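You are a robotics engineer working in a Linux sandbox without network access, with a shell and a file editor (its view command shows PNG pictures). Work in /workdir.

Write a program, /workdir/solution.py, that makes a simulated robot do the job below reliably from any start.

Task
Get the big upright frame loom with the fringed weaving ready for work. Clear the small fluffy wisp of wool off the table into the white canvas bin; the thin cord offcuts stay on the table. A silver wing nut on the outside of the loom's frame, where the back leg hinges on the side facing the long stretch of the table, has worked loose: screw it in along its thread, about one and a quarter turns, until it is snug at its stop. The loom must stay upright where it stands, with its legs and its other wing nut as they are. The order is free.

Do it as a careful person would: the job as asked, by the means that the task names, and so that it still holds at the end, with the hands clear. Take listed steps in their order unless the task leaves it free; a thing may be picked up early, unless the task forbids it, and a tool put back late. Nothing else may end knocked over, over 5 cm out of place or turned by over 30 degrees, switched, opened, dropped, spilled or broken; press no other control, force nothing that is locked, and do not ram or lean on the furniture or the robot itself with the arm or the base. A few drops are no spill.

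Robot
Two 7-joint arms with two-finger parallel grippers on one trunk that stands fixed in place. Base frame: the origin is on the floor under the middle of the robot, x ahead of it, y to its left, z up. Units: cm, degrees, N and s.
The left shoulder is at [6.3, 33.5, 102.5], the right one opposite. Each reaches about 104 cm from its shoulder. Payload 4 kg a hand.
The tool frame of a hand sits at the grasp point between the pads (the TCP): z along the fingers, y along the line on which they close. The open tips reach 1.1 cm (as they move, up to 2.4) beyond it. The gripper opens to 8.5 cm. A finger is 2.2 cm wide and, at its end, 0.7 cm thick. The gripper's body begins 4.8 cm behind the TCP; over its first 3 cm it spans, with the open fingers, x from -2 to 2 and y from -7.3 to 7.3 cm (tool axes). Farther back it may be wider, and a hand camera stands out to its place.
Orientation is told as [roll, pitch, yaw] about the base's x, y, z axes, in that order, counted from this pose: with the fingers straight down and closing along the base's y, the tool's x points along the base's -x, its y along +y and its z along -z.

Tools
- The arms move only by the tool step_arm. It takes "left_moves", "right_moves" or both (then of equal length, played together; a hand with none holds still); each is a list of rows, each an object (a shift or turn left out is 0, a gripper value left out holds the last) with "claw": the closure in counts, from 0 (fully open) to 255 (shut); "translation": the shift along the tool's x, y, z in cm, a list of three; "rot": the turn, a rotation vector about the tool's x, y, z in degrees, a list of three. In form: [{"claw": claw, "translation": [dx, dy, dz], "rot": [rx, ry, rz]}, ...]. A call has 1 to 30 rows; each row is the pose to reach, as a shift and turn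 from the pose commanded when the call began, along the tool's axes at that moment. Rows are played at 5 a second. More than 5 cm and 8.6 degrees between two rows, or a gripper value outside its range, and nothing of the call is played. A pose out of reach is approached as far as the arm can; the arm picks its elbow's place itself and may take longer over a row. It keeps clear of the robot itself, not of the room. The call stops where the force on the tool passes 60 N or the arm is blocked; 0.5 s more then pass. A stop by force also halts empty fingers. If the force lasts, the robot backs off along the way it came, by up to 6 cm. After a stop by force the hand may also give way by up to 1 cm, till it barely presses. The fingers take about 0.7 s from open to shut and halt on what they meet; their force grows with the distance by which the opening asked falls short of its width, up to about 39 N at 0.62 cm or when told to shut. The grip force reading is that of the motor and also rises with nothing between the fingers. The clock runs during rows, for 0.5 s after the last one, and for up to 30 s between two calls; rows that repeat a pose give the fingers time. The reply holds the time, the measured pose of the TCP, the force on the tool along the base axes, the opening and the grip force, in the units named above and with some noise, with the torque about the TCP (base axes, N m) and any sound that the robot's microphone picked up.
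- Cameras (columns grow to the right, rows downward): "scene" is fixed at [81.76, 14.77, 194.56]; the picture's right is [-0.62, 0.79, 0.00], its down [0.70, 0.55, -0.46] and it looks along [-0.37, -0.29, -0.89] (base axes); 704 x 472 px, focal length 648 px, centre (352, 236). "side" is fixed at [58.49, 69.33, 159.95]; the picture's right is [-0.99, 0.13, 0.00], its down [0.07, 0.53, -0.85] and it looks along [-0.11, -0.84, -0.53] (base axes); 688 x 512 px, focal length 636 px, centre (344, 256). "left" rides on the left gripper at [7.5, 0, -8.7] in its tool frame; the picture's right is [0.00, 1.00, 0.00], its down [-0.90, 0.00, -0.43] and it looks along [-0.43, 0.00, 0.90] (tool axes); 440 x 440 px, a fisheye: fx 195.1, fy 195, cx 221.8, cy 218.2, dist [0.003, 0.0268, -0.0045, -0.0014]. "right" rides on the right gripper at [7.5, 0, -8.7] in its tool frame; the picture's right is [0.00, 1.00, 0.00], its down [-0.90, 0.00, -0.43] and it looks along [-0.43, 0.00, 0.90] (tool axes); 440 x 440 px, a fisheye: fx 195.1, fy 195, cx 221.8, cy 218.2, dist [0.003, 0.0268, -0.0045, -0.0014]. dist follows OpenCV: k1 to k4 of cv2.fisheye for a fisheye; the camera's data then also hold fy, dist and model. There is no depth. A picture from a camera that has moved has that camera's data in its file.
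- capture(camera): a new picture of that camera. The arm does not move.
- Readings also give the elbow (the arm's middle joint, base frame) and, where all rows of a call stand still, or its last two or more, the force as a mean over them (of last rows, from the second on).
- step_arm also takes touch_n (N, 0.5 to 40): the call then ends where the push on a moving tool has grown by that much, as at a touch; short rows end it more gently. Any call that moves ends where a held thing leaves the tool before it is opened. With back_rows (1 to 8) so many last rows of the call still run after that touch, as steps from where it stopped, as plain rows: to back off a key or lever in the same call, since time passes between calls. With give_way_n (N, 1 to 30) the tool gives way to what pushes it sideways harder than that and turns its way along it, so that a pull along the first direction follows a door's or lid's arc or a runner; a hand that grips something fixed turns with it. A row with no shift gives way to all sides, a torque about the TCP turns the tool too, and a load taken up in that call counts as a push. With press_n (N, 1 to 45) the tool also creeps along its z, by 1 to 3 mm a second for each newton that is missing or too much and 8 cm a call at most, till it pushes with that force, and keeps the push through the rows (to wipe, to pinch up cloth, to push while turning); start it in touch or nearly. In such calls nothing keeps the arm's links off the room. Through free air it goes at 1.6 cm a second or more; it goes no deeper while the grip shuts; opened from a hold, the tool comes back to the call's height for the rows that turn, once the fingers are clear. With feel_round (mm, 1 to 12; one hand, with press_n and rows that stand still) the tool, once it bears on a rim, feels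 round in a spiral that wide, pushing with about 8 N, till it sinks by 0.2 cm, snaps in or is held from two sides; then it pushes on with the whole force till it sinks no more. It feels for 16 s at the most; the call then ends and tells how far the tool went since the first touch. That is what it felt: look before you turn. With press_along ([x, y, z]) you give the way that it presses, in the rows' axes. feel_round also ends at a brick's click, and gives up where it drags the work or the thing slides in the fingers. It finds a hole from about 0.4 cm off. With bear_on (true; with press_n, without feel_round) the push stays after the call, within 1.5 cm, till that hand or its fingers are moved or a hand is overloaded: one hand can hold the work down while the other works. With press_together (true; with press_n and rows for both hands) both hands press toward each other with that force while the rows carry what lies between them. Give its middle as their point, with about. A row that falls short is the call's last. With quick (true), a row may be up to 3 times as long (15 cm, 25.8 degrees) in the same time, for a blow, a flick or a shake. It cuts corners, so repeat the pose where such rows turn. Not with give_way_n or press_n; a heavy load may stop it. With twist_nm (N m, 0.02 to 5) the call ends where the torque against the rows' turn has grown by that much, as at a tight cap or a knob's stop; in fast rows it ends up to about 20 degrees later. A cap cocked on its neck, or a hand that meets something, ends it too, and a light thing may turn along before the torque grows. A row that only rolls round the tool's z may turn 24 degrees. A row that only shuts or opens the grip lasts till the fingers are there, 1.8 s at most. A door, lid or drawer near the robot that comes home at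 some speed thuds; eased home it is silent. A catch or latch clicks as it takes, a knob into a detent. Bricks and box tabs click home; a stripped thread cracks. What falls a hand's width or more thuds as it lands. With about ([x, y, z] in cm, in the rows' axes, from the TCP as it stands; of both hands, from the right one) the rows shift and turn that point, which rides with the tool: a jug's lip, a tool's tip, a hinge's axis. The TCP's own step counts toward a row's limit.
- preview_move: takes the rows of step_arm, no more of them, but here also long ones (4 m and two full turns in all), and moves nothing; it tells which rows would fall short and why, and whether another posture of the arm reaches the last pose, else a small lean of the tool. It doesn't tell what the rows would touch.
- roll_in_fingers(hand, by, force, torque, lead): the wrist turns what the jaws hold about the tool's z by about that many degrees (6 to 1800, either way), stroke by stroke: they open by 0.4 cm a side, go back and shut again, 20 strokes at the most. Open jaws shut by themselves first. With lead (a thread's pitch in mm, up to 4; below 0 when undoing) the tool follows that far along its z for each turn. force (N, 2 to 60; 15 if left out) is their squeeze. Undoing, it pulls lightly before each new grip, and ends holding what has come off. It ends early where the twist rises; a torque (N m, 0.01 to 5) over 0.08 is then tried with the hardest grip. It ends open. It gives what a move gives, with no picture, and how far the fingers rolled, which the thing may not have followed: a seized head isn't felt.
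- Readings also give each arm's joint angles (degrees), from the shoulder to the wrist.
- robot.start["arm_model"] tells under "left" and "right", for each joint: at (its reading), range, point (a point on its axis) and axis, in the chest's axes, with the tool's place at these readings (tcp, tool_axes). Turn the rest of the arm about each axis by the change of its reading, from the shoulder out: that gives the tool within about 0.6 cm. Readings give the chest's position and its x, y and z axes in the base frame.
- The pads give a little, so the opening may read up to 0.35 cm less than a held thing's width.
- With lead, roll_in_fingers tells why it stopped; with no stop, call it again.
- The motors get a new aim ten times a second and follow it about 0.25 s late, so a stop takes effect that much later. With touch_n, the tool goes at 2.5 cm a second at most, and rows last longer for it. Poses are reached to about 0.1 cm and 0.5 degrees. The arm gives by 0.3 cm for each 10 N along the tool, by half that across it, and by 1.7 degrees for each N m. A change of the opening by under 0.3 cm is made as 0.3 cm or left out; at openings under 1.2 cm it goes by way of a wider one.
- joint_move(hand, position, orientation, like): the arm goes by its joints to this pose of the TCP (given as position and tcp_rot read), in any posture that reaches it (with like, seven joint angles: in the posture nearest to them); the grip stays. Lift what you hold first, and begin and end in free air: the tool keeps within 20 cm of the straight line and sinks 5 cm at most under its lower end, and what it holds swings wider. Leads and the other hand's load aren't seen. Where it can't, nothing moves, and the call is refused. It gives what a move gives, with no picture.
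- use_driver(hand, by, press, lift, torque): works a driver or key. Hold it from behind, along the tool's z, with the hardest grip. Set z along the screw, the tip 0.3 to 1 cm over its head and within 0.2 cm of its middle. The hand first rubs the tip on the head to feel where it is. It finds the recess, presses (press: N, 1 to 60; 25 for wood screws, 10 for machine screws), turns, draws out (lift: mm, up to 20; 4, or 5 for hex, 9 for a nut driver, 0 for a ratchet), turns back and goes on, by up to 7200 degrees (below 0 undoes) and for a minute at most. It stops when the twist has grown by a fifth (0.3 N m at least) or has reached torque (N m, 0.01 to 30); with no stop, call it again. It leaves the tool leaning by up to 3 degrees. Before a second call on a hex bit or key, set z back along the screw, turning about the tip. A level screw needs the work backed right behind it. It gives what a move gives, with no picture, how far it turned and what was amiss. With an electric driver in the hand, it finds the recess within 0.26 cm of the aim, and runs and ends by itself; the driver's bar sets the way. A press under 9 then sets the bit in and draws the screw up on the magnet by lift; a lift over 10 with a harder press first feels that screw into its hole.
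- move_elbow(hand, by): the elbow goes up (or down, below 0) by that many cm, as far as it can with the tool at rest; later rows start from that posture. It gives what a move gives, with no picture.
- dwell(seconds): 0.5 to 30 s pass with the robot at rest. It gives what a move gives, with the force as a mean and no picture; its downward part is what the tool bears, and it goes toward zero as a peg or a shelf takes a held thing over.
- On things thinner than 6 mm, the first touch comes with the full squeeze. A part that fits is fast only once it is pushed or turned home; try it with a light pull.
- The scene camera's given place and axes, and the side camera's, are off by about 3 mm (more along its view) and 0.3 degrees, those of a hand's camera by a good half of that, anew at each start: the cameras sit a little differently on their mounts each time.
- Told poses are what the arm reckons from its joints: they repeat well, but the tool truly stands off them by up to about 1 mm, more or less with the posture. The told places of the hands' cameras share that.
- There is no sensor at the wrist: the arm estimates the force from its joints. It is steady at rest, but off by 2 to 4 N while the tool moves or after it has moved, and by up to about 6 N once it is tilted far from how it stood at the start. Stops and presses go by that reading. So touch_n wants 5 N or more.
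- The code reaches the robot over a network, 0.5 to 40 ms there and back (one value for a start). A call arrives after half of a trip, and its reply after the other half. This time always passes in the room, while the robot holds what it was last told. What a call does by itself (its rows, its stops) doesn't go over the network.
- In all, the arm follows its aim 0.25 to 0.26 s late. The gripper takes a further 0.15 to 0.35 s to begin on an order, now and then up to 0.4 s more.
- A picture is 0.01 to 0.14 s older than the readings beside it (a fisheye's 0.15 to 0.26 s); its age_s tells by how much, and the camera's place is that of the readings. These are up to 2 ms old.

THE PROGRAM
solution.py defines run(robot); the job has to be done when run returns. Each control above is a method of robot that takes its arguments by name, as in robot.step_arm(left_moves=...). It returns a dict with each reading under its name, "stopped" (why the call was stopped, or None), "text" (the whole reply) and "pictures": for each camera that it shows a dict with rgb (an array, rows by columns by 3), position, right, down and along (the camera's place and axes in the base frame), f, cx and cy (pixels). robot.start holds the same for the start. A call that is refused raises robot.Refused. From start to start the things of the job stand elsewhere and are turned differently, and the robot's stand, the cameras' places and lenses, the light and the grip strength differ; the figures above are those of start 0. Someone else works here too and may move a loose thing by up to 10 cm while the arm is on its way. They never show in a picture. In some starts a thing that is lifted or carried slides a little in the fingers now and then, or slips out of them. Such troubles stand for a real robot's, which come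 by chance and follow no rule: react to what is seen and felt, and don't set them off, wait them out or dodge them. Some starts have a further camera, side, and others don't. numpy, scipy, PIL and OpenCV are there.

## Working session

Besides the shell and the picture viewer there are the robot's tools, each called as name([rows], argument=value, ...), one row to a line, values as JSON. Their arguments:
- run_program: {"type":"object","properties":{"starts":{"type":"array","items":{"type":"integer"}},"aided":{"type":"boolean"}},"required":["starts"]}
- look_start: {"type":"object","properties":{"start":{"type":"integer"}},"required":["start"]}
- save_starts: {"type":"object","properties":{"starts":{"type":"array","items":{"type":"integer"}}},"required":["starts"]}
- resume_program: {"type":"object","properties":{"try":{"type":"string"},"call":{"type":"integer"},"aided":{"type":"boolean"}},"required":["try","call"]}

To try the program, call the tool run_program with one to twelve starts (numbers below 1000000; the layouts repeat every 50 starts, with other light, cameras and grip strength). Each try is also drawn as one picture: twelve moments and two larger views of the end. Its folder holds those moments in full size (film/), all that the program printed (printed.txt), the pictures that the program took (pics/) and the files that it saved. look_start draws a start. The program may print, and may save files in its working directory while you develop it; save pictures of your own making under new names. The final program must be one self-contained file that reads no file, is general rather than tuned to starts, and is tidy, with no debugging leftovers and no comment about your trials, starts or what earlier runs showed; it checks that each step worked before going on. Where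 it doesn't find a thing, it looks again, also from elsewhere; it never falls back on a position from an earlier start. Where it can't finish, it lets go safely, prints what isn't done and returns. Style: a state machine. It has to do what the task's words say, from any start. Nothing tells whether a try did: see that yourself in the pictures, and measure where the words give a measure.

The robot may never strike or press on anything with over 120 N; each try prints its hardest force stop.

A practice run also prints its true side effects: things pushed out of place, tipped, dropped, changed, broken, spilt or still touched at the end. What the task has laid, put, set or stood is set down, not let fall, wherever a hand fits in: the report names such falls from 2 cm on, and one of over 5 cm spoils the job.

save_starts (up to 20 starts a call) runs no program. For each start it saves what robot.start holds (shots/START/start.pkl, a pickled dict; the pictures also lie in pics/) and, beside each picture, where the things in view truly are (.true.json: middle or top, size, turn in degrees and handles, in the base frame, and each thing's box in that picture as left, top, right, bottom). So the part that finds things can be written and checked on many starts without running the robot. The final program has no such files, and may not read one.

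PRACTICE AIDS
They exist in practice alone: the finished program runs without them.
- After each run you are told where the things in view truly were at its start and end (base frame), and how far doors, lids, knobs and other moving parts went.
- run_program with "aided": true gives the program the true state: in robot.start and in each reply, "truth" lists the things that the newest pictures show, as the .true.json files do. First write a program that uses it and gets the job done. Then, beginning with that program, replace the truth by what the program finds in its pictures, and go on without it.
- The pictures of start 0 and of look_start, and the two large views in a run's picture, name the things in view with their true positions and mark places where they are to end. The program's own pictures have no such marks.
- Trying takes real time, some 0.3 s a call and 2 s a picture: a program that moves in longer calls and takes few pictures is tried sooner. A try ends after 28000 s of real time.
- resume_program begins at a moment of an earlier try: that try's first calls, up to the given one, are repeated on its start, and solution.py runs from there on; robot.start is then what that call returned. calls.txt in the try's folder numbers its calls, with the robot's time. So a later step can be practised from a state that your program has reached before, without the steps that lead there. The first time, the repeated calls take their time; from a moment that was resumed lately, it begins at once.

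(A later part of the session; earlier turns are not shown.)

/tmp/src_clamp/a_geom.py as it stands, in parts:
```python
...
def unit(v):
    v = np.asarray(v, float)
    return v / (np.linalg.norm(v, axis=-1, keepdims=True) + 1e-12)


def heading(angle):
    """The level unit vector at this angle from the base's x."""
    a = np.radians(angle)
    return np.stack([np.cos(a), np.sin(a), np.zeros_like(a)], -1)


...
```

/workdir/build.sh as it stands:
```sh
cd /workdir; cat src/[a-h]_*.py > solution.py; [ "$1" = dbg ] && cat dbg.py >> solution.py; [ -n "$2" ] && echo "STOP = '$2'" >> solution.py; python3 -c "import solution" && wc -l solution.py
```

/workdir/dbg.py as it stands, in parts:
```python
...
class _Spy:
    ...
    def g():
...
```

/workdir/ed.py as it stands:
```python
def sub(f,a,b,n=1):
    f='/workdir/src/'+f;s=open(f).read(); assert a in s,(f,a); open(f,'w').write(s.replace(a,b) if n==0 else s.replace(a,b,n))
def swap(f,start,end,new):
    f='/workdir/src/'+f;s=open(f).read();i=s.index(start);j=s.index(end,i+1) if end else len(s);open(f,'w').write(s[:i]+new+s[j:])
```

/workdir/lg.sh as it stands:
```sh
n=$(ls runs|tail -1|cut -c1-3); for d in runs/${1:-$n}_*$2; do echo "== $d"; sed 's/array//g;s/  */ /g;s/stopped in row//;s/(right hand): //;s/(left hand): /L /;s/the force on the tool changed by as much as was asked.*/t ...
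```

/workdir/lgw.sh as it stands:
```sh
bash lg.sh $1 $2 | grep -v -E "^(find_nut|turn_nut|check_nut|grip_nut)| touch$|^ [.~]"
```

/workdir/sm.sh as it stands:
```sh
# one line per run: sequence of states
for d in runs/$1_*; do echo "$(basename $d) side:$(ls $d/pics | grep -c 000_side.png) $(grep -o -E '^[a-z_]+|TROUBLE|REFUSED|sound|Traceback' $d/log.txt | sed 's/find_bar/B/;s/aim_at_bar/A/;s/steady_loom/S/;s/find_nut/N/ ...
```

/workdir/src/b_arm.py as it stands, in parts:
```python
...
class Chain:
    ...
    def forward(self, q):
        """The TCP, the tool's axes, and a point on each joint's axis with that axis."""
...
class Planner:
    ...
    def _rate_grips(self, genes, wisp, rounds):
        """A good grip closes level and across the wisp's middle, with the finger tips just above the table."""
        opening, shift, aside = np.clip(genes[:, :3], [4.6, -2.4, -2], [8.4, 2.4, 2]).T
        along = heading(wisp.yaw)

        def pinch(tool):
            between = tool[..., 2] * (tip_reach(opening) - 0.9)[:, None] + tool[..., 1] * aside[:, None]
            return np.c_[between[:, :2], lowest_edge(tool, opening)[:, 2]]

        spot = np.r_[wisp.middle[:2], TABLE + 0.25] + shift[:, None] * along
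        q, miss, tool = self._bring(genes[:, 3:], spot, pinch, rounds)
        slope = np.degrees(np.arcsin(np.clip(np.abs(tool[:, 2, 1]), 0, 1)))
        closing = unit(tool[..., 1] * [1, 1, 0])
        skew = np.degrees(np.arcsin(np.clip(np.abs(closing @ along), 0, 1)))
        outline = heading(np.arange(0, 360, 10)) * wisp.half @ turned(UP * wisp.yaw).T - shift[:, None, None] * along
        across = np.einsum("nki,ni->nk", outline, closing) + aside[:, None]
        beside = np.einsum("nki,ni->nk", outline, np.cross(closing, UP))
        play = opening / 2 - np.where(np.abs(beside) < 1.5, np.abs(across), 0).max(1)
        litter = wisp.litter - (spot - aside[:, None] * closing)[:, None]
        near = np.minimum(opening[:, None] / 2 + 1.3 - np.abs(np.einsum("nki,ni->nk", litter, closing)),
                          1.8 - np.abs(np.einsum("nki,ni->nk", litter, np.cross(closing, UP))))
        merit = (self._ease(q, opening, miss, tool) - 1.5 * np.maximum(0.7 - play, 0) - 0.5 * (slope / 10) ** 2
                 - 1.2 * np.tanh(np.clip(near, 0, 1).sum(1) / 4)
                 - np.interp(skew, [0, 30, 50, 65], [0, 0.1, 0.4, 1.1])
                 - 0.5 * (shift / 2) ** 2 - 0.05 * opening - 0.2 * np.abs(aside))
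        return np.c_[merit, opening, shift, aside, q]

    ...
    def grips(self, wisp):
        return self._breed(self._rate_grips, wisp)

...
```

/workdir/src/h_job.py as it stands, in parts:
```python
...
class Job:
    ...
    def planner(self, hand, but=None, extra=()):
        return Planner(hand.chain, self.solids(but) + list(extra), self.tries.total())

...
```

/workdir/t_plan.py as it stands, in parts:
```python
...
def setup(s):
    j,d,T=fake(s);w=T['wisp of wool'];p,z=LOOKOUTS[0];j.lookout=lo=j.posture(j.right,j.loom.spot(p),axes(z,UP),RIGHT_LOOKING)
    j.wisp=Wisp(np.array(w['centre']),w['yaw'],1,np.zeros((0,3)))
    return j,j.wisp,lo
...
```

View /workdir/runs/051_start128922/film.png

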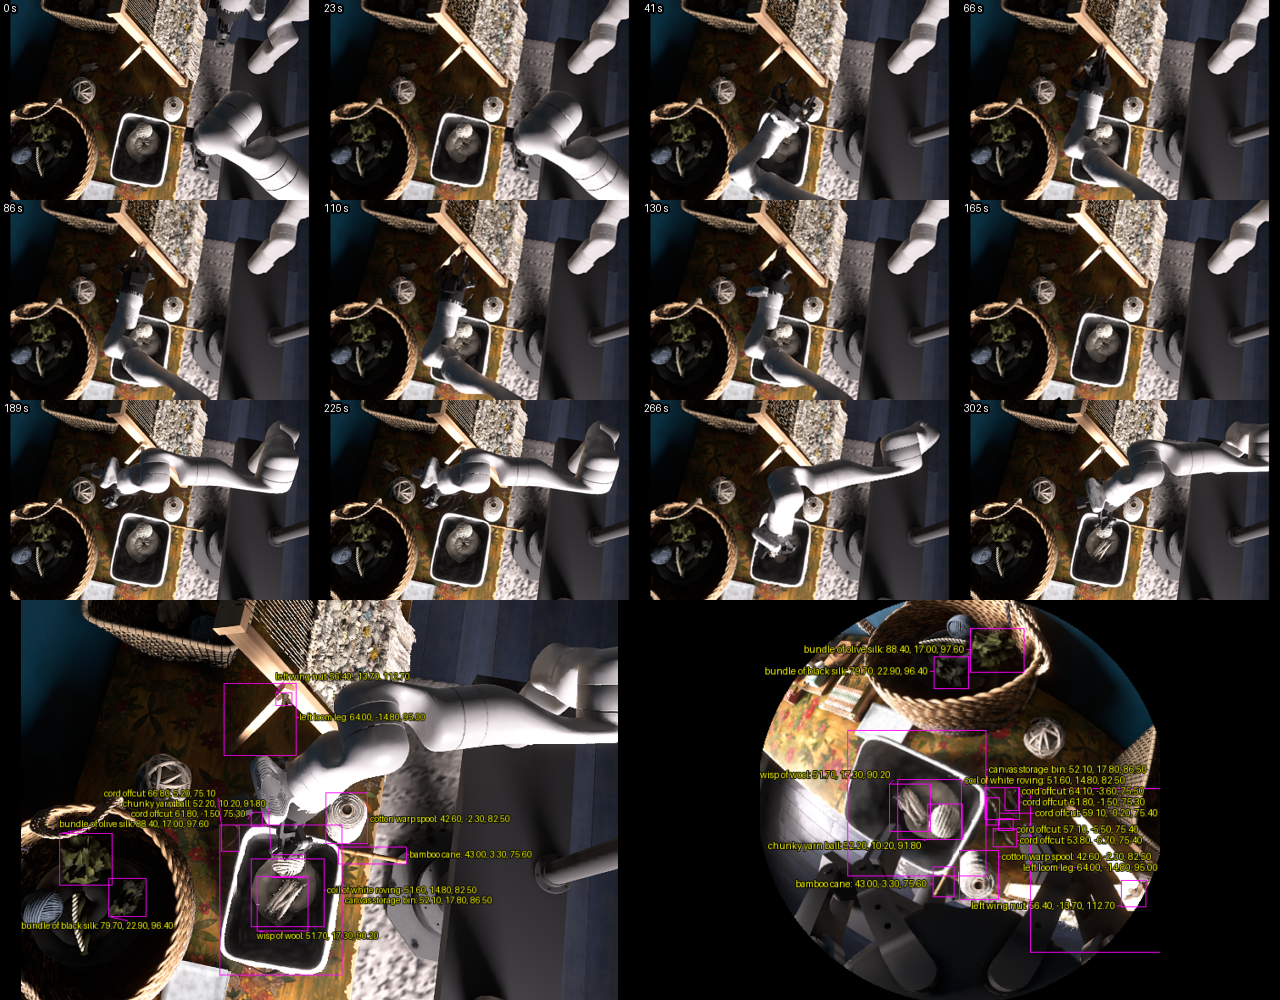

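run_program(starts=[500022,61372,8122,402225,90130,77783], aided=true)

```text
start 500022: the program ran to its end; ended at 313 s after 219 calls; force stops 0; side effects: none; picture: runs/052_start500022/film.png
truly, at the start (base frame, cm): wisp of wool middle [84.9, -16.8, 76.1], turned -158.0 degrees; left wing nut middle [56.4, -13.8, 112.8], turned to 450.0 degrees (shut 0.0, open 450.0); chunky yarn ball middle [52.2, 10.2, 91.8], turned -90.0 degrees; frame loom middle [51.8, -37.5, 102.8], turned -90.0 degrees; left loom leg middle [64.0, -14.9, 95.0], turned to 48.0 degrees (shut 0.0, open 80.0); canvas storage bin middle [52.1, 17.8, 86.5], turned -90.0 degrees; coil of white roving middle [51.6, 14.8, 82.5], turned -90.0 degrees; cotton warp spool middle [42.6, -2.3, 82.5], turned -90.0 degrees
truly, at the end (base frame, cm): wisp of wool middle [51.3, 18.0, 90.2], turned 64.0 degrees; left wing nut middle [56.3, -13.7, 112.7], turned to -0.0 degrees (shut 0.0, open 450.0); chunky yarn ball middle [51.4, 10.3, 91.8], turned -91.0 degrees; left loom leg middle [64.0, -14.8, 95.0], turned to 48.2 degrees (shut 0.0, open 80.0); coil of white roving middle [51.0, 14.9, 82.5], turned -91.0 degrees; canvas storage bin middle [51.5, 17.9, 86.5], turned -91.0 degrees; bundle of black silk middle [79.7, 22.9, 96.4], turned -110.0 degrees; cotton warp spool middle [42.6, -2.3, 82.5], turned -90.0 degrees; bundle of olive silk middle [88.4, 17.0, 97.6], turned -70.0 degrees; cord offcut middle [59.1, -0.2, 75.4]; bamboo cane middle [43.0, 3.3, 75.6], turned -90.0 degrees; cord offcut middle [61.8, -1.5, 75.3]; cord offcut middle [57.1, -5.5, 75.4]; cord offcut middle [68.0, 4.8, 75.1]; cord offcut middle [64.1, -3.6, 75.5]; cord offcut middle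 [53.8, -6.7, 75.4]
truly, parts that move: left wing nut turns from 0 (shut) to 450 (open) degrees: 450 at the start, -0.2 to 450 on the way, -0 at the end; left loom leg turns from 0 (shut) to 80 (open) degrees: 48 at the start, 48 to 48.3 on the way, 48.2 at the end; right loom leg turns from 0 (shut) to 80 (open) degrees: 48 at the start, 48 to 48.3 on the way, 48.2 at the end; right wing nut turns from 0 (shut) to 450 (open) degrees: 120 at the start, 120 to 120 on the way, 120 at the end

start 61372: the program ran to its end; ended at 269 s after 189 calls; force stops 0; side effects: none; picture: runs/052_start61372/film.png
truly, at the start (base frame, cm): wisp of wool middle [84.9, -16.8, 76.1], turned -158.0 degrees; left wing nut middle [56.4, -13.8, 112.8], turned to 450.0 degrees (shut 0.0, open 450.0); chunky yarn ball middle [52.2, 10.2, 91.8], turned -90.0 degrees; frame loom middle [51.8, -37.5, 102.8], turned -90.0 degrees; left loom leg middle [64.0, -14.9, 95.0], turned to 48.0 degrees (shut 0.0, open 80.0); canvas storage bin middle [52.1, 17.8, 86.5], turned -90.0 degrees; coil of white roving middle [51.6, 14.8, 82.5], turned -90.0 degrees
truly, at the end (base frame, cm): wisp of wool middle [51.8, 17.7, 90.2], turned -39.0 degrees; left wing nut middle [56.6, -13.7, 112.7], turned to -0.0 degrees (shut 0.0, open 450.0); chunky yarn ball middle [52.2, 10.2, 91.8], turned -90.0 degrees; left loom leg middle [64.4, -14.8, 95.0], turned to 48.4 degrees (shut 0.0, open 80.0); coil of white roving middle [51.6, 14.8, 82.5], turned -90.0 degrees; canvas storage bin middle [52.1, 17.8, 86.5], turned -90.0 degrees; bundle of black silk middle [79.7, 22.9, 96.4], turned -110.0 degrees; cotton warp spool middle [42.6, -2.3, 82.5], turned -90.0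 degrees; bundle of olive silk middle [88.4, 17.0, 97.6], turned -70.0 degrees; cord offcut middle [59.1, -0.2, 75.4]; bamboo cane middle [43.0, 3.3, 75.6], turned -90.0 degrees; cord offcut middle [61.8, -1.5, 75.3]; cord offcut middle [66.8, 5.2, 75.1]; cord offcut middle [57.1, -5.5, 75.4]; cord offcut middle [64.1, -3.6, 75.5]; cord offcut middle [53.8, -6.7, 75.4]
truly, parts that move: left wing nut turns from 0 (shut) to 450 (open) degrees: 450 at the start, -0.2 to 450 on the way, -0 at the end; left loom leg turns from 0 (shut) to 80 (open) degrees: 48 at the start, 48 to 48.5 on the way, 48.4 at the end; right loom leg turns from 0 (shut) to 80 (open) degrees: 48 at the start, 48 to 48.5 on the way, 48.4 at the end; right wing nut turns from 0 (shut) to 450 (open) degrees: 120 at the start, 120 to 120 on the way, 120 at the end

start 8122: the program ran to its end; ended at 268 s after 189 calls; force stops 0; side effects: none; picture: runs/052_start8122/film.png
truly, at the start (base frame, cm): wisp of wool middle [84.9, -16.8, 76.1], turned -158.0 degrees; left wing nut middle [56.4, -13.8, 112.8], turned to 450.0 degrees (shut 0.0, open 450.0); frame loom middle [51.8, -37.5, 102.8], turned -90.0 degrees; chunky yarn ball middle [52.2, 10.2, 91.8], turned -90.0 degrees; left loom leg middle [64.0, -14.9, 95.0], turned to 48.0 degrees (shut 0.0, open 80.0); cotton warp spool middle [42.6, -2.3, 82.5], turned -90.0 degrees; cotton fringe cord middle [37.2, -23.1, 80.8]; cotton fringe cord middle [37.3, -24.0, 81.0]; cotton fringe cord middle [37.0, -21.3, 80.3]; cotton fringe cord middle [36.8, -19.3, 79.8]; cotton fringe cord middle [37.1, -26.1, 80.9]
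truly, at the end (base frame, cm): wisp of wool middle [51.1, 17.2, 90.2], turned -53.0 degrees; left wing nut middle [56.4, -13.8, 112.7], turned to -0.0 degrees (shut 0.0, open 450.0); chunky yarn ball middle [52.2, 10.2, 91.8], turned -90.0 degrees; left loom leg middle [64.1, -14.8, 94.9], turned to 48.5 degrees (shut 0.0, open 80.0); coil of white roving middle [51.6, 14.8, 82.5], turned -90.0 degrees; canvas storage bin middle [52.1, 17.8, 86.5], turned -90.0 degrees; bundle of black silk middle [79.7, 22.9, 96.4], turned -110.0 degrees; cotton warp spool middle [42.6, -2.3, 82.5], turned -90.0 degrees; bundle of olive silk middle [88.4, 17.0, 97.6], turned -70.0 degrees; cord offcut middle [59.1, -0.2, 75.4]; bamboo cane middle [43.0, 3.3, 75.6], turned -90.0 degrees; cord offcut middle [61.8, -1.5, 75.3]; cord offcut middle [66.8, 5.2, 75.1]; cord offcut middle [57.1, -5.5, 75.4]; cord offcut middle [53.8, -6.7, 75.4]; cord offcut middle [64.1, -3.6, 75.5]
truly, parts that move: left wing nut turns from 0 (shut) to 450 (open) degrees: 450 at the start, -0.1 to 450 on the way, -0 at the end; left loom leg turns from 0 (shut) to 80 (open) degrees: 48 at the start, 46.5 to 48.6 on the way, 48.5 at the end; right loom leg turns from 0 (shut) to 80 (open) degrees: 48 at the start, 48 to 48.5 on the way, 48.5 at the end; right wing nut turns from 0 (shut) to 450 (open) degrees: 120 at the start, 120 to 120 on the way, 120 at the end

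start 402225: the program ran to its end; ended at 268 s after 190 calls; force stops 0; side effects: none; picture: runs/052_start402225/film.png
truly, at the start (base frame, cm): wisp of wool middle [81.1, -24.0, 76.1], turned -142.0 degrees; canvas storage bin top [51.8, 13.0, 75.9], turned -90.0 degrees; left wing nut middle [56.4, -18.8, 112.8], turned to 450.0 degrees (shut 0.0, open 450.0); chunky yarn ball middle [52.2, 5.2, 91.8], turned -90.0 degrees; frame loom middle [51.8, -42.5, 102.8], turned -90.0 degrees; left loom leg middle [64.0, -19.9, 95.0], turned to 48.0 degrees (shut 0.0, open 80.0); canvas storage bin middle [52.1, 12.8, 86.5], turned -90.0 degrees; coil of white roving middle [51.6, 9.8, 82.5], turned -90.0 degrees
truly, at the end (base frame, cm): wisp of wool middle [51.6, 12.9, 90.2], turned -30.0 degrees; canvas storage bin top [51.8, 13.0, 75.9], turned -90.0 degrees; left wing nut middle [56.2, -18.8, 112.7], turned to -0.0 degrees (shut 0.0, open 450.0); chunky yarn ball middle [52.2, 5.2, 91.8], turned -90.0 degrees; left loom leg middle [63.9, -19.9, 95.0], turned to 48.3 degrees (shut 0.0, open 80.0); coil of white roving middle [51.6, 9.8, 82.5], turned -90.0 degrees; canvas storage bin middle [52.1, 12.8, 86.5], turned -90.0 degrees; bundle of black silk middle [79.7, 17.9, 96.4], turned -110.0 degrees; cotton warp spool middle [42.6, -7.3, 82.5], turned -90.0 degrees; bundle of olive silk middle [88.4, 12.0, 97.6], turned -70.0 degrees; cord offcut middle [59.1, -5.2, 75.4]; bamboo cane middle [43.0, -1.7, 75.6], turned -90.0 degrees; cord offcut middle [61.8, -6.5, 75.3]; cord offcut middle [66.8, 0.2, 75.1]; cord offcut middle [57.1, -10.5, 75.4]; cord offcut middle [53.8, -11.7, 75.4]
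truly, parts that move: left wing nut turns from 0 (shut) to 450 (open) degrees: 450 at the start, -0.2 to 450 on the way, -0 at the end; left loom leg turns from 0 (shut) to 80 (open) degrees: 48 at the start, 48 to 48.3 on the way, 48.3 at the end; right loom leg turns from 0 (shut) to 80 (open) degrees: 48 at the start, 48 to 48.3 on the way, 48.3 at the end; right wing nut turns from 0 (shut) to 450 (open) degrees: 120 at the start, 120 to 120 on the way, 120 at the end

start 90130: the program ran to its end; ended at 268 s after 189 calls; force stops 0; side effects: none; picture: runs/052_start90130/film.png
truly, at the start (base frame, cm): wisp of wool middle [82.3, -15.6, 76.1], turned -3.0 degrees; left wing nut middle [56.4, -13.8, 112.8], turned to 450.0 degrees (shut 0.0, open 450.0); chunky yarn ball middle [52.2, 10.2, 91.8], turned -90.0 degrees; frame loom middle [51.8, -37.5, 102.8], turned -90.0 degrees; left loom leg middle [64.0, -14.9, 95.0], turned to 48.0 degrees (shut 0.0, open 80.0); canvas storage bin middle [52.1, 17.8, 86.5], turned -90.0 degrees; coil of white roving middle [51.6, 14.8, 82.5], turned -90.0 degrees
truly, at the end (base frame, cm): wisp of wool middle [50.7, 16.5, 90.2], turned 78.0 degrees; left wing nut middle [56.3, -13.8, 112.7], turned to -0.0 degrees (shut 0.0, open 450.0); chunky yarn ball middle [52.2, 10.2, 91.8], turned -90.0 degrees; left loom leg middle [64.0, -14.8, 95.0], turned to 48.3 degrees (shut 0.0, open 80.0); coil of white roving middle [51.6, 14.8, 82.5], turned -90.0 degrees; canvas storage bin middle [52.1, 17.8, 86.5], turned -90.0 degrees; bundle of black silk middle [79.7, 22.9, 96.4], turned -110.0 degrees; cotton warp spool middle [42.6, -2.3, 82.5], turned -90.0 degrees; bundle of olive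 silk middle [88.4, 17.0, 97.6], turned -70.0 degrees; cord offcut middle [59.1, -0.2, 75.4]; bamboo cane middle [43.0, 3.3, 75.6], turned -90.0 degrees; cord offcut middle [61.8, -1.5, 75.3]; cord offcut middle [66.8, 5.2, 75.1]; cord offcut middle [57.1, -5.5, 75.4]; cord offcut middle [64.1, -3.6, 75.5]; cord offcut middle [53.8, -6.7, 75.4]
truly, parts that move: left wing nut turns from 0 (shut) to 450 (open) degrees: 450 at the start, -0.1 to 450 on the way, -0 at the end; left loom leg turns from 0 (shut) to 80 (open) degrees: 48 at the start, 48 to 48.3 on the way, 48.3 at the end; right loom leg turns from 0 (shut) to 80 (open) degrees: 48 at the start, 48 to 48.3 on the way, 48.3 at the end; right wing nut turns from 0 (shut) to 450 (open) degrees: 120 at the start, 120 to 120 on the way, 120 at the end

start 77783: the program ran to its end; ended at 268 s after 187 calls; force stops 0; side effects: none; picture: runs/052_start77783/film.png
truly, at the start (base frame, cm): wisp of wool middle [82.9, -29.6, 76.1], turned 7.0 degrees; left wing nut middle [61.4, -18.8, 112.8], turned to 450.0 degrees (shut 0.0, open 450.0); chunky yarn ball middle [57.2, 5.2, 91.8], turned -90.0 degrees; frame loom middle [56.8, -42.5, 102.8], turned -90.0 degrees
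truly, at the end (base frame, cm): wisp of wool middle [55.2, 12.5, 90.2], turned 65.0 degrees; left wing nut middle [61.2, -18.7, 112.7], turned to -0.0 degrees (shut 0.0, open 450.0); chunky yarn ball middle [57.2, 5.2, 91.8], turned -90.0 degrees; left loom leg middle [68.9, -19.8, 95.0], turned to 48.2 degrees (shut 0.0, open 80.0); coil of white roving middle [56.6, 9.8, 82.5], turned -90.0 degrees; canvas storage bin middle [57.1, 12.8, 86.5], turned -90.0 degrees; bundle of black silk middle [84.7, 17.9, 96.4], turned -110.0 degrees; cotton warp spool middle [47.6, -7.3, 82.5], turned -90.0 degrees; bundle of olive silk middle [93.4, 12.0, 97.6], turned -70.0 degrees; cord offcut middle [64.1, -5.2, 75.4]; bamboo cane middle [48.0, -1.7, 75.6], turned -90.0 degrees; cord offcut middle [66.8, -6.5, 75.3]; cord offcut middle [62.1, -10.5, 75.4]; cord offcut middle [71.8, 0.2, 75.1]; cord offcut middle [58.8, -11.7, 75.4]; cord offcut middle [69.1, -8.6, 75.5]
truly, parts that move: left wing nut turns from 0 (shut) to 450 (open) degrees: 450 at the start, -0.1 to 450 on the way, -0 at the end; left loom leg turns from 0 (shut) to 80 (open) degrees: 48 at the start, 47.9 to 48.2 on the way, 48.2 at the end; right loom leg turns from 0 (shut) to 80 (open) degrees: 48 at the start, 48 to 48.2 on the way, 48.2 at the end; right wing nut turns from 0 (shut) to 450 (open) degrees: 120 at the start, 120 to 120 on the way, 120 at the end
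```

```bash
cd /workdir; bash sm.sh 052; grep -h -E "^(grip_wisp|carry_wisp|choose)" runs/052*/log.txt | cut -c1-130; cat runs/052*/printed.txt
```

```text
052_start402225 side:1 BASNgtcgtcgtcgtc|FrGCDkFb  [-0.1, -0.02, 0.0] 337.3 225.9 128.8 -0.1 
052_start500022 side:1 BASNgtcgtcgtcgtc|FrGsoundCFrGREFUSEDCDkFb  [-0.11, -0.0, 0.0] 336.5 226.0 120.4 -0.1 
052_start61372 side:1 BASNgtcgtcgtcgtc|FrGCDkFb  [-0.13, 0.08, 0.0] 337.7 226.7 127.0 -0.1 
052_start77783 side:1 BASNgtcgtcgtcgtc|FrGCDkFb  [0.03, -0.02, 0.0] 342.8 228.1 133.9 -0.1 
052_start8122 side:1 BASNgtcgtcgtcgtc|FrGCDkFb  [-0.53, -0.07, 0.0] 334.3 224.9 130.0 -0.1 
052_start90130 side:1 BASNgtcgtcgtcgtc|FrGCDkFb  [-0.04, -0.12, 0.0] 338.5 227.3 128.0 -0.1 
choose_reach #144 t192 cpu4 w8.4 grip_wisp room [2.9 3.  3.  3.1 3.7 4.6]
grip_wisp #160 t219 cpu0 at [ 81.9 -21.1  88.6] w3.59 true [82.4, -21.5, 87.0] -141.0 11
carry_wisp #166 t231 cpu4 at [ 51.6  12.5 107. ] w3.59 true [51.8, 13.2, 105.4] -32.0 12
choose_reach #146 t193 cpu4 w8.4 grip_wisp room [1.2 1.4 1.8 2.4 2.9 4.3]
grip_wisp #161 t218 cpu0 at [ 84.4 -14.6  89.4] w3.84 true [86.7, -14.1, 88.6] -145.0 21
carry_wisp #166 t228 cpu4 at [ 60.9   8.5 132.9] w0.00 true [65.1, 5.4, 76.6] -48.0 173
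choose_reach #171 t233 cpu4 w5.1 grip_wisp room [2.4 2.1 1.8 1.6 2.1 2.7]
grip_wisp #187 t266 cpu0 at [70.1 -1.  92.4] w1.84 true [69.2, 1.5, 90.2] -65.0 155
carry_wisp #194 t278 cpu3 at [ 51.7  19.  108. ] w1.76 true [50.7, 17.2, 105.2] 67.0 143
choose_reach #144 t192 cpu4 w8.4 grip_wisp room [1.3 1.6 2.  2.3 3.5 4.8]
grip_wisp #159 t218 cpu0 at [ 83.5 -15.3  89.4] w3.45 true [84.0, -17.5, 87.3] -158.0 20
carry_wisp #165 t232 cpu4 at [ 51.1  17.3 107.2] w3.45 true [52.4, 17.4, 104.4] -38.0 11
choose_reach #144 t196 cpu4 w8.4 grip_wisp room [1.2 1.5 1.9 2.7 3.4 4.1]
grip_wisp #157 t222 cpu0 at [ 85.6 -25.1  88.9] w1.85 true [86.0, -25.6, 87.4] -38.0 16
carry_wisp #163 t232 cpu3 at [ 55.8  13.2 107. ] w1.85 true [55.4, 13.1, 105.4] 64.0 20
choose_reach #143 t194 cpu4 w8.4 grip_wisp room [1.2 1.7 1.9 2.7 3.1 4.1]
grip_wisp #157 t218 cpu0 at [ 83.1 -15.4  89.2] w3.56 true [83.2, -17.1, 86.8] -162.0 16
carry_wisp #163 t230 cpu4 at [ 50.9  17.6 107.2] w3.56 true [51.9, 17.4, 104.5] -45.0 15
choose_reach #144 t192 cpu4 w8.1 grip_wisp room [1.2 1.4 1.4 2.3 2.6 3.5]
grip_wisp #159 t220 cpu0 at [ 82.2 -13.1  89.6] w1.95 true [82.2, -12.1, 87.6] -49.0 22
carry_wisp #165 t232 cpu4 at [ 51.3  17.9 107.2] w1.95 true [50.7, 16.5, 105.7] 82.0 7
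```

```bash
cd /workdir; cat t_plan.py; bash lgw.sh 052 start500022 | tail -14; nproc
```

```text
import sys,time
from t_route import *
def desc(ch,g,c,yaw):
    p,R=(x[0] for x in ch.forward(g.way_in[-1:])[:2]);pin=p+R[:,2]*(tip_reach(g.opening)-.9)
    return 'sl%.0f sk%.0f t%.0f sh%.1f'%(np.degrees(np.arcsin(abs(R[2,1]))),np.degrees(np.arcsin(abs(unit(R[:2,1])@heading(yaw)[:2]))),np.degrees(np.arccos(-R[2,2])),(pin-c)@heading(yaw))
def setup(s):
    j,d,T=fake(s);w=T['wisp of wool'];p,z=LOOKOUTS[0];j.lookout=lo=j.posture(j.right,j.loom.spot(p),axes(z,UP),RIGHT_LOOKING)
    j.wisp=Wisp(np.array(w['centre']),w['yaw'],1,np.zeros((0,3)))
    return j,j.wisp,lo
def play(j,tag):
    ch=j.right.chain;w=j.wisp;f=lambda way,n:' '.join('%.1f'%x for x in j.planner(j.right).room(way,g.opening)[:n])
    for k in range(5):
        j.tries['x']+=1;t=time.time();j.choose_reach();g=j.plan;print(tag,(w.middle-j.loom.middle)[:2],'%.0f'%w.yaw,j.loom.middle[:2],'%.0fs'%(time.time()-t),end=' ')
        if not g: print('NONE');continue
        print(j.then.__name__,'n%d w%.1f'%(len(g.way_in),g.opening),f(g.way_in[::-1],5),desc(ch,g,w.middle,w.yaw),end=' ')
        if j.then==j.grip_wisp: print(flush=True);break
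        if j.then==j.drag_wisp:
            j.tries['drag']+=1;p,R=ch.forward(np.array([g.way_in[-1],g.slide[-1]]))[:2];dd=np.diff(p+lowest_edge(R,[g.opening]*2),axis=0)[0];print(f(g.slide,8),dd);w.middle=w.middle+dd*.6
        else:
            b=j.ball_home=j.places['rope ball'];j.undone[BALL_JOB]=1;j.places['rope ball']=Place(b.middle+j.ball_shift,0);print(j.ball_shift,f(g.way_out,5),(ch.forward(g.way_in[-1:])[1][0][:,0]*10))
    if j.ball_home:
        sh=j.ball_home.middle-j.places['rope ball'].middle;g=j.plan_shove(sh)
        print(tag,'back',g and (g.opening,f(g.way_in[::-1],5),desc(ch,g,w.middle,0),ch.forward(g.way_in[-1:])[1][0][:,0]*10))
if __name__=='__main__':
  for s in map(int,sys.argv[1:]): play(setup(s)[0],s)
grip_wisp #161 t218 at [ 84.4 -14.6 89.4] w3.84 true [86.7, -14.1, 88.6] -145.0 21
 ! 163 joint_move stopped the held thing left the tool; the commanded pose is now the measured one
 sound 163 thud
carry_wisp #166 t228 cpu4 at [ 60.9 8.5 132.9] w0.00 true [65.1, 5.4, 76.6] -48.0 173
find_wisp #171 t233 [65.3 5.7] 130 m0.94 lit102 true [65.1, 5.4, 76.6] -48.0 173
choose_reach #171 t233 cpu4 w5.1 grip_wisp room [2.4 2.1 1.8 1.6 2.1 2.7]
reach_in #182 t259 cpu3 
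 ! 184 step_arm  1 the held thing left the tool; the commanded pose is now the measured one
grip_wisp #187 t266 at [70.1 -1. 92.4] w1.84 true [69.2, 1.5, 90.2] -65.0 155
 REFUSED joint_move it found no way there; nothing moved [ 75.7 -9.2 102.9] [ 52.1 63.4 77.7 40.8 -34.3 76.3 -37.2] from [40.1, 69.3, 77.2, 26.7, -67.9, 96.9, -81.2]
carry_wisp #194 t278 cpu3 at [ 51.7 19. 108. ] w1.76 true [50.7, 17.2, 105.2] 67.0 143
set_down #201 t292 at [ 51.6 18.9 108. ] w5.09 true [51.3, 18.0, 90.2] 64.0 180
find_wisp #216 t311 cpu2 true [51.3, 18.0, 90.2] 64.0 180
return_ball #216 t311 
2
```

```bash
cd /workdir; sed -i 's/w\[.yaw.\],1,np.zeros/w["yaw"],1,WISP_FLAT,np.zeros/' t_plan.py; bash build.sh; cat > t_sk.py <<'E'
from t_plan import *
for s in map(int,sys.argv[1:]):
    j,w,lo=setup(s);pl=j.planner(j.right);g=pl.grips(w)[0];R=pl.chain.forward(g[None,4:])[1][0]
    print('%d:m%.1f/sk%.0f/sl%.0f'%(s,g[0],np.degrees(np.arcsin(abs(unit(R[:2,1])@heading(w.yaw)[:2]))),np.degrees(np.arcsin(abs(R[2,1])))),end='  ',flush=True)
E
export OMP_NUM_THREADS=1; python3 t_sk.py $(seq 0 19) > /tmp/a & python3 t_sk.py $(seq 20 39) > /tmp/b; wait; cat /tmp/a /tmp/b
```

```text
1466 solution.py
0:m1.0/sk42/sl3  1:m0.8/sk42/sl1  2:m0.7/sk30/sl3  3:m1.0/sk7/sl0  4:m0.0/sk34/sl9  5:m-6.3/sk32/sl7  6:m1.4/sk28/sl0  7:m0.8/sk23/sl2  8:m0.8/sk28/sl1  9:m0.9/sk30/sl4  10:m0.6/sk37/sl2  11:m0.6/sk1/sl3  12:m-2.3/sk78/sl8  13:m1.4/sk18/sl1  14:m1.1/sk27/sl2  15:m0.5/sk50/sl1  16:m0.8/sk50/sl3  17:m0.7/sk6/sl2  18:m0.9/sk17/sl2  19:m-2.2/sk32/sl4  20:m1.1/sk27/sl3  21:m-3.7/sk24/sl3  22:m-1.1/sk73/sl8  23:m-7.3/sk26/sl5  24:m1.3/sk20/sl1  25:m-0.3/sk50/sl11  26:m0.2/sk29/sl2  27:m0.1/sk50/sl6  28:m0.1/sk49/sl4  29:m1.5/sk6/sl0  30:m-0.7/sk1/sl8  31:m0.3/sk38/sl2  32:m-2.0/sk67/sl3  33:m-0.3/sk50/sl8  34:m0.7/sk32/sl1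  35:m1.2/sk14/sl0  36:m1.2/sk13/sl3  37:m1.0/sk17/sl3  38:m1.4/sk18/sl1  39:m1.2/sk10/sl6  
```

```bash
cd /workdir; cat > /tmp/e.py <<'E'
from ed import *
sub('b_arm.py','np.interp(skew, [0, 30, 50, 65], [0, 0.1, 0.4, 1.1])','np.interp(skew, [0, 25, 40, 50, 90], [0, 0.1, 0.35, 1.3, 3])')
E
PYTHONPATH=. python3 /tmp/e.py; bash build.sh; export OMP_NUM_THREADS=1; python3 t_sk.py 0 1 10 15 16 25 27  > /tmp/a & python3 t_sk.py 28 33 30 22 12 32 19 > /tmp/b; wait; cat /tmp/a /tmp/b; echo; python3 t_plan.py 22 12 25 > /tmp/a & python3 t_plan.py 32 19 33 > /tmp/b; wait; cat /tmp/a /tmp/b
```

```text
1466 solution.py
0:m0.9/sk37/sl5  1:m0.7/sk40/sl2  10:m0.5/sk36/sl2  15:m0.3/sk40/sl4  16:m0.6/sk40/sl6  25:m-0.6/sk40/sl14  27:m-0.6/sk42/sl10  28:m-0.0/sk40/sl8  33:m-0.8/sk40/sl14  30:m-0.7/sk1/sl8  22:m-1.7/sk22/sl14  12:m-2.4/sk3/sl18  32:m-2.8/sk14/sl22  19:m-2.4/sk33/sl4  
22 [29. -2.] -158 [ 56. -14.] 57s drag_wisp n7 w8.1 2.6 2.8 2.5 2.8 3.0 sl40 sk31 t40 sh-1.4 2.3 2.1 2.0 1.9 [-7.  4. -0.]
22 [24.  0.] -158 [ 56. -14.] 4s grip_wisp n7 w5.8 1.1 1.5 1.1 2.1 2.7 sl15 sk2 t22 sh1.1 
12 [17. -6.] -165 [ 56. -14.] 46s drag_wisp n8 w8.3 1.4 1.5 0.9 1.4 2.1 sl9 sk86 t24 sh-4.5 1.6 2.1 2.4 1.7 [ 8.  1. -0.]
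12 [22. -5.] -165 [ 56. -14.] 4s grip_wisp n7 w7.7 1.2 1.7 1.6 2.1 2.6 sl10 sk40 t25 sh-0.6 
25 [25. -5.] -142 [ 56. -19.] 4s grip_wisp n7 w7.1 1.2 1.6 1.6 2.0 2.7 sl14 sk40 t23 sh-0.2 
32 [20. -4.] -124 [ 61. -14.] 45s drag_wisp n8 w6.2 1.1 1.3 0.9 1.0 1.7 sl9 sk71 t27 sh-2.8 1.4 1.3 1.3 1.1 [-0. -8. -0.]
32 [20. -8.] -124 [ 61. -14.] 4s grip_wisp n11 w7.1 0.6 0.9 0.9 1.1 1.4 sl13 sk40 t30 sh-0.1 
19 [17. -9.] 7 [ 61. -14.] 56s drag_wisp n9 w8.3 1.3 1.5 1.6 1.3 1.9 sl16 sk89 t35 sh4.5 1.4 1.6 1.7 1.7 [ 7.  4. -0.]
19 [21. -7.] 7 [ 61. -14.] 4s grip_wisp n8 w8.3 0.7 1.2 1.5 1.8 2.3 sl9 sk40 t32 sh2.3 
33 [ 22. -10.] 7 [ 61. -19.] 4s grip_wisp n7 w8.0 1.2 1.5 2.0 2.4 3.2 sl14 sk41 t36 sh1.0 
```

```bash
cd /workdir; bash build.sh dbg
```

```text
1526 solution.py
```

run_program(starts=[128922,402225,577027,77783,112,1232], aided=true)

```text
start 128922: the program ran to its end; ended at 309 s after 212 calls; force stops 0; side effects: none; picture: runs/053_start128922/film.png
truly, at the start (base frame, cm): wisp of wool middle [84.9, -16.8, 76.1], turned -158.0 degrees; left wing nut middle [56.4, -13.8, 112.8], turned to 450.0 degrees (shut 0.0, open 450.0); frame loom middle [51.8, -37.5, 102.8], turned -90.0 degrees; chunky yarn ball middle [52.2, 10.2, 91.8], turned -90.0 degrees; left loom leg middle [64.0, -14.9, 95.0], turned to 48.0 degrees (shut 0.0, open 80.0); canvas storage bin middle [52.1, 17.8, 86.5], turned -90.0 degrees; coil of white roving middle [51.6, 14.8, 82.5], turned -90.0 degrees
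truly, at the end (base frame, cm): wisp of wool middle [52.2, 19.2, 90.2], turned -74.0 degrees; left wing nut middle [56.9, -13.6, 112.7], turned to -0.0 degrees (shut 0.0, open 450.0); chunky yarn ball middle [52.2, 10.3, 91.8], turned -90.0 degrees; left loom leg middle [64.7, -14.8, 94.9], turned to 48.6 degrees (shut 0.0, open 80.0); coil of white roving middle [51.6, 14.8, 82.5], turned -90.0 degrees; canvas storage bin middle [52.1, 17.8, 86.5], turned -90.0 degrees; bundle of black silk middle [79.7, 22.9, 96.4], turned -110.0 degrees; cotton warp spool middle [42.6, -2.3, 82.5], turned -90.0 degrees; bundle of olive silk middle [88.4, 17.0, 97.6], turned -70.0 degrees; cord offcut middle [59.1, -0.2, 75.4]; bamboo cane middle [43.0, 3.3, 75.6], turned -90.0 degrees; cord offcut middle [61.8, -1.5, 75.3]; cord offcut middle [66.8, 5.2, 75.1]; cord offcut middle [57.1, -5.5, 75.4]; cord offcut middle [53.8, -6.7, 75.4]; cord offcut middle [64.1, -3.6, 75.5]
truly, parts that move: left wing nut turns from 0 (shut) to 450 (open) degrees: 450 at the start, -0.1 to 450 on the way, -0 at the end; left loom leg turns from 0 (shut) to 80 (open) degrees: 48 at the start, 47.7 to 48.6 on the way, 48.6 at the end; right loom leg turns from 0 (shut) to 80 (open) degrees: 48 at the start, 47.9 to 48.6 on the way, 48.6 at the end; right wing nut turns from 0 (shut) to 450 (open) degrees: 120 at the start, 120 to 120 on the way, 120 at the end

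start 402225: the program ran to its end; ended at 271 s after 189 calls; force stops 0; side effects: none; picture: runs/053_start402225/film.png
truly, at the start (base frame, cm): wisp of wool middle [81.1, -24.0, 76.1], turned -142.0 degrees; canvas storage bin top [51.8, 13.0, 75.9], turned -90.0 degrees; left wing nut middle [56.4, -18.8, 112.8], turned to 450.0 degrees (shut 0.0, open 450.0); chunky yarn ball middle [52.2, 5.2, 91.8], turned -90.0 degrees; frame loom middle [51.8, -42.5, 102.8], turned -90.0 degrees; left loom leg middle [64.0, -19.9, 95.0], turned to 48.0 degrees (shut 0.0, open 80.0); canvas storage bin middle [52.1, 12.8, 86.5], turned -90.0 degrees; coil of white roving middle [51.6, 9.8, 82.5], turned -90.0 degrees
truly, at the end (base frame, cm): wisp of wool middle [51.7, 13.2, 90.2], turned -64.0 degrees; canvas storage bin top [51.8, 13.0, 75.9], turned -90.0 degrees; left wing nut middle [56.5, -18.7, 112.7], turned to -0.0 degrees (shut 0.0, open 450.0); chunky yarn ball middle [52.2, 5.2, 91.8], turned -90.0 degrees; left loom leg middle [64.2, -19.8, 95.0], turned to 48.5 degrees (shut 0.0, open 80.0); coil of white roving middle [51.6, 9.8, 82.5], turned -90.0 degrees; canvas storage bin middle [52.1, 12.8, 86.5], turned -90.0 degrees; bundle of black silk middle [79.7, 17.9, 96.4], turned -110.0 degrees; cotton warp spool middle [42.6, -7.3, 82.5], turned -90.0 degrees; bundle of olive silk middle [88.4, 12.0, 97.6], turned -70.0 degrees; cord offcut middle [59.1, -5.2, 75.4]; bamboo cane middle [43.0, -1.7, 75.6], turned -90.0 degrees; cord offcut middle [61.8, -6.5, 75.3]; cord offcut middle [66.8, 0.2, 75.1]; cord offcut middle [57.1, -10.5, 75.4]; cord offcut middle [53.8, -11.7, 75.4]
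truly, parts that move: left wing nut turns from 0 (shut) to 450 (open) degrees: 450 at the start, -0.2 to 450 on the way, -0 at the end; left loom leg turns from 0 (shut) to 80 (open) degrees: 48 at the start, 47.2 to 48.5 on the way, 48.5 at the end; right loom leg turns from 0 (shut) to 80 (open) degrees: 48 at the start, 47.9 to 48.5 on the way, 48.5 at the end; right wing nut turns from 0 (shut) to 450 (open) degrees: 120 at the start, 120 to 120 on the way, 120 at the end

start 577027: the program ran to its end; ended at 276 s after 191 calls; force stops 0; side effects: none; picture: runs/053_start577027/film.png
truly, at the start (base frame, cm): wisp of wool middle [69.6, -24.1, 76.1], turned -158.0 degrees; left wing nut middle [51.4, -13.8, 112.8], turned to 450.0 degrees (shut 0.0, open 450.0); frame loom middle [46.8, -37.5, 102.8], turned -90.0 degrees; chunky yarn ball middle [47.2, 10.2, 91.8], turned -90.0 degrees; left loom leg middle [59.0, -14.8, 95.0], turned to 48.0 degrees (shut 0.0, open 80.0); canvas storage bin middle [47.1, 17.8, 86.5], turned -90.0 degrees; coil of white roving middle [46.6, 14.8, 82.5], turned -90.0 degrees; cotton warp spool middle [37.6, -2.2, 82.5], turned -90.0 degrees; cotton fringe cord middle [32.2, -23.1, 80.8]; cotton fringe cord middle [32.3, -24.0, 81.0]; cotton fringe cord middle [32.0, -21.3, 80.3]; cotton fringe cord middle [32.1, -26.1, 80.9]; cotton fringe cord middle [31.8, -19.3, 79.8]
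truly, at the end (base frame, cm): wisp of wool middle [46.1, 18.8, 90.2], turned 109.0 degrees; left wing nut middle [51.2, -13.8, 112.7], turned to -0.0 degrees (shut 0.0, open 450.0); chunky yarn ball middle [47.2, 10.2, 91.8], turned -90.0 degrees; left loom leg middle [59.0, -14.8, 95.0], turned to 48.3 degrees (shut 0.0, open 80.0); coil of white roving middle [46.6, 14.8, 82.5], turned -90.0 degrees; canvas storage bin middle [47.1, 17.8, 86.5], turned -90.0 degrees; bundle of black silk middle [74.6, 22.9, 96.4], turned -110.0 degrees; cotton warp spool middle [37.6, -2.2, 82.5], turned -90.0 degrees; bundle of olive silk middle [83.4, 17.1, 97.6], turned -70.0 degrees; cord offcut middle [54.1, -0.2, 75.4]; bamboo cane middle [38.0, 3.3, 75.6], turned -90.0 degrees; cord offcut middle [56.8, -1.5, 75.3]; cord offcut middle [52.1, -5.4, 75.4]; cord offcut middle [61.8, 5.2, 75.1]; cord offcut middle [48.8, -6.7, 75.4]; cord offcut middle [59.1, -3.6, 75.5]
truly, parts that move: left wing nut turns from 0 (shut) to 450 (open) degrees: 450 at the start, -0.2 to 450 on the way, -0 at the end; left loom leg turns from 0 (shut) to 80 (open) degrees: 48 at the start, 47.8 to 48.3 on the way, 48.3 at the end; right loom leg turns from 0 (shut) to 80 (open) degrees: 48 at the start, 48 to 48.3 on the way, 48.3 at the end; right wing nut turns from 0 (shut) to 450 (open) degrees: 120 at the start, 120 to 120 on the way, 120 at the end

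start 77783: the program ran to its end; ended at 273 s after 188 calls; force stops 0; side effects: none; picture: runs/053_start77783/film.png
truly, at the start (base frame, cm): wisp of wool middle [82.9, -29.6, 76.1], turned 7.0 degrees; left wing nut middle [61.4, -18.8, 112.8], turned to 450.0 degrees (shut 0.0, open 450.0); chunky yarn ball middle [57.2, 5.2, 91.8], turned -90.0 degrees; frame loom middle [56.8, -42.5, 102.8], turned -90.0 degrees
truly, at the end (base frame, cm): wisp of wool middle [55.3, 13.1, 90.2], turned 65.0 degrees; left wing nut middle [60.7, -18.7, 112.7], turned to -0.0 degrees (shut 0.0, open 450.0); chunky yarn ball middle [57.2, 5.2, 91.8], turned -90.0 degrees; left loom leg middle [68.4, -19.6, 94.9], turned to 48.7 degrees (shut 0.0, open 80.0); coil of white roving middle [56.6, 9.8, 82.5], turned -90.0 degrees; canvas storage bin middle [57.1, 12.8, 86.5], turned -90.0 degrees; bundle of black silk middle [84.7, 17.9, 96.4], turned -110.0 degrees; cotton warp spool middle [47.6, -7.3, 82.5], turned -90.0 degrees; bundle of olive silk middle [93.4, 12.0, 97.6], turned -70.0 degrees; cord offcut middle [64.1, -5.2, 75.4]; bamboo cane middle [48.0, -1.7, 75.6], turned -90.0 degrees; cord offcut middle [66.8, -6.5, 75.3]; cord offcut middle [62.1, -10.5, 75.4]; cord offcut middle [71.8, 0.2, 75.1]; cord offcut middle [58.8, -11.7, 75.4]; cord offcut middle [69.1, -8.6, 75.5]
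truly, parts that move: left wing nut turns from 0 (shut) to 450 (open) degrees: 450 at the start, -0.1 to 450 on the way, -0 at the end; left loom leg turns from 0 (shut) to 80 (open) degrees: 48 at the start, 48 to 48.8 on the way, 48.7 at the end; right loom leg turns from 0 (shut) to 80 (open) degrees: 48 at the start, 48 to 48.7 on the way, 48.7 at the end; right wing nut turns from 0 (shut) to 450 (open) degrees: 120 at the start, 120 to 120 on the way, 120 at the end

start 112: the program ran to its end; ended at 364 s after 216 calls; force stops 0; side effects: none; picture: runs/053_start112/film.png
truly, at the start (base frame, cm): wisp of wool middle [73.8, -20.1, 76.1], turned -165.0 degrees; left wing nut middle [56.4, -13.8, 112.8], turned to 450.0 degrees (shut 0.0, open 450.0); frame loom middle [51.8, -37.5, 102.8], turned -90.0 degrees; chunky yarn ball middle [52.2, 10.2, 91.8], turned -90.0 degrees; left loom leg middle [64.0, -14.9, 95.0], turned to 48.0 degrees (shut 0.0, open 80.0); cotton fringe cord middle [37.3, -24.0, 81.0]; cotton fringe cord middle [37.2, -23.1, 80.8]; cotton fringe cord middle [37.1, -26.1, 80.9]; cotton fringe cord middle [37.0, -21.3, 80.3]; cotton fringe cord middle [36.8, -19.3, 79.8]; canvas storage bin middle [52.1, 17.8, 86.5], turned -90.0 degrees; coiled fringe yarn middle [38.7, -38.9, 83.9]; coil of white roving middle [51.6, 14.8, 82.5], turned -90.0 degrees
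truly, at the end (base frame, cm): wisp of wool middle [50.4, 16.7, 90.2], turned -106.0 degrees; left wing nut middle [56.4, -13.8, 112.8], turned to -0.0 degrees (shut 0.0, open 450.0); chunky yarn ball middle [52.2, 10.2, 91.8], turned -90.0 degrees; left loom leg middle [64.1, -14.9, 95.0], turned to 48.1 degrees (shut 0.0, open 80.0); coil of white roving middle [51.6, 14.8, 82.5], turned -90.0 degrees; canvas storage bin middle [52.1, 17.8, 86.5], turned -90.0 degrees; bundle of black silk middle [79.7, 22.9, 96.4], turned -110.0 degrees; cotton warp spool middle [42.6, -2.3, 82.5], turned -90.0 degrees; bundle of olive silk middle [88.4, 17.0, 97.6], turned -70.0 degrees; cord offcut middle [59.1, -0.2, 75.4]; bamboo cane middle [43.0, 3.3, 75.6], turned -90.0 degrees; cord offcut middle [61.8, -1.5, 75.3]; cord offcut middle [66.8, 5.2, 75.1]; cord offcut middle [57.1, -5.5, 75.4]; cord offcut middle [64.1, -3.6, 75.5]; cord offcut middle [53.8, -6.7, 75.4]
truly, parts that move: left wing nut turns from 0 (shut) to 450 (open) degrees: 450 at the start, -0.1 to 450 on the way, -0 at the end; left loom leg turns from 0 (shut) to 80 (open) degrees: 48 at the start, 48 to 48.1 on the way, 48.1 at the end; right loom leg turns from 0 (shut) to 80 (open) degrees: 48 at the start, 48 to 48.1 on the way, 48.1 at the end; right wing nut turns from 0 (shut) to 450 (open) degrees: 120 at the start, 120 to 120 on the way, 120 at the end

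start 1232: the program ran to its end; ended at 473 s after 261 calls; force stops 0; side effects: none; picture: runs/053_start1232/film.png
truly, at the start (base frame, cm): wisp of wool middle [81.3, -17.9, 76.1], turned -124.0 degrees; left wing nut middle [61.4, -13.8, 112.8], turned to 450.0 degrees (shut 0.0, open 450.0); chunky yarn ball middle [57.2, 10.2, 91.8], turned -90.0 degrees; frame loom middle [56.8, -37.5, 102.8], turned -90.0 degrees
truly, at the end (base frame, cm): wisp of wool middle [57.0, 19.1, 90.2], turned 67.0 degrees; left wing nut middle [61.3, -13.8, 112.7], turned to -0.0 degrees (shut 0.0, open 450.0); chunky yarn ball middle [57.3, 10.3, 91.8], turned -90.0 degrees; left loom leg middle [69.0, -14.8, 95.0], turned to 48.3 degrees (shut 0.0, open 80.0); coil of white roving middle [56.6, 14.8, 82.5], turned -90.0 degrees; canvas storage bin middle [57.1, 17.8, 86.5], turned -90.0 degrees; bundle of black silk middle [84.7, 22.9, 96.4], turned -110.0 degrees; cotton warp spool middle [47.6, -2.3, 82.5], turned -90.0 degrees; bundle of olive silk middle [93.4, 17.0, 97.6], turned -70.0 degrees; cord offcut middle [64.1, -0.2, 75.4]; bamboo cane middle [48.0, 3.3, 75.6], turned -90.0 degrees; cord offcut middle [66.8, -1.5, 75.3]; cord offcut middle [62.1, -5.5, 75.4]; cord offcut middle [71.8, 5.2, 75.1]; cord offcut middle [58.8, -6.7, 75.4]; cord offcut middle [69.1, -3.6, 75.5]
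truly, parts that move: left wing nut turns from 0 (shut) to 450 (open) degrees: 450 at the start, -0.2 to 450 on the way, -0 at the end; left loom leg turns from 0 (shut) to 80 (open) degrees: 48 at the start, 48 to 48.3 on the way, 48.3 at the end; right loom leg turns from 0 (shut) to 80 (open) degrees: 48 at the start, 48 to 48.3 on the way, 48.3 at the end; right wing nut turns from 0 (shut) to 450 (open) degrees: 120 at the start, 120 to 120 on the way, 120 at the end
```

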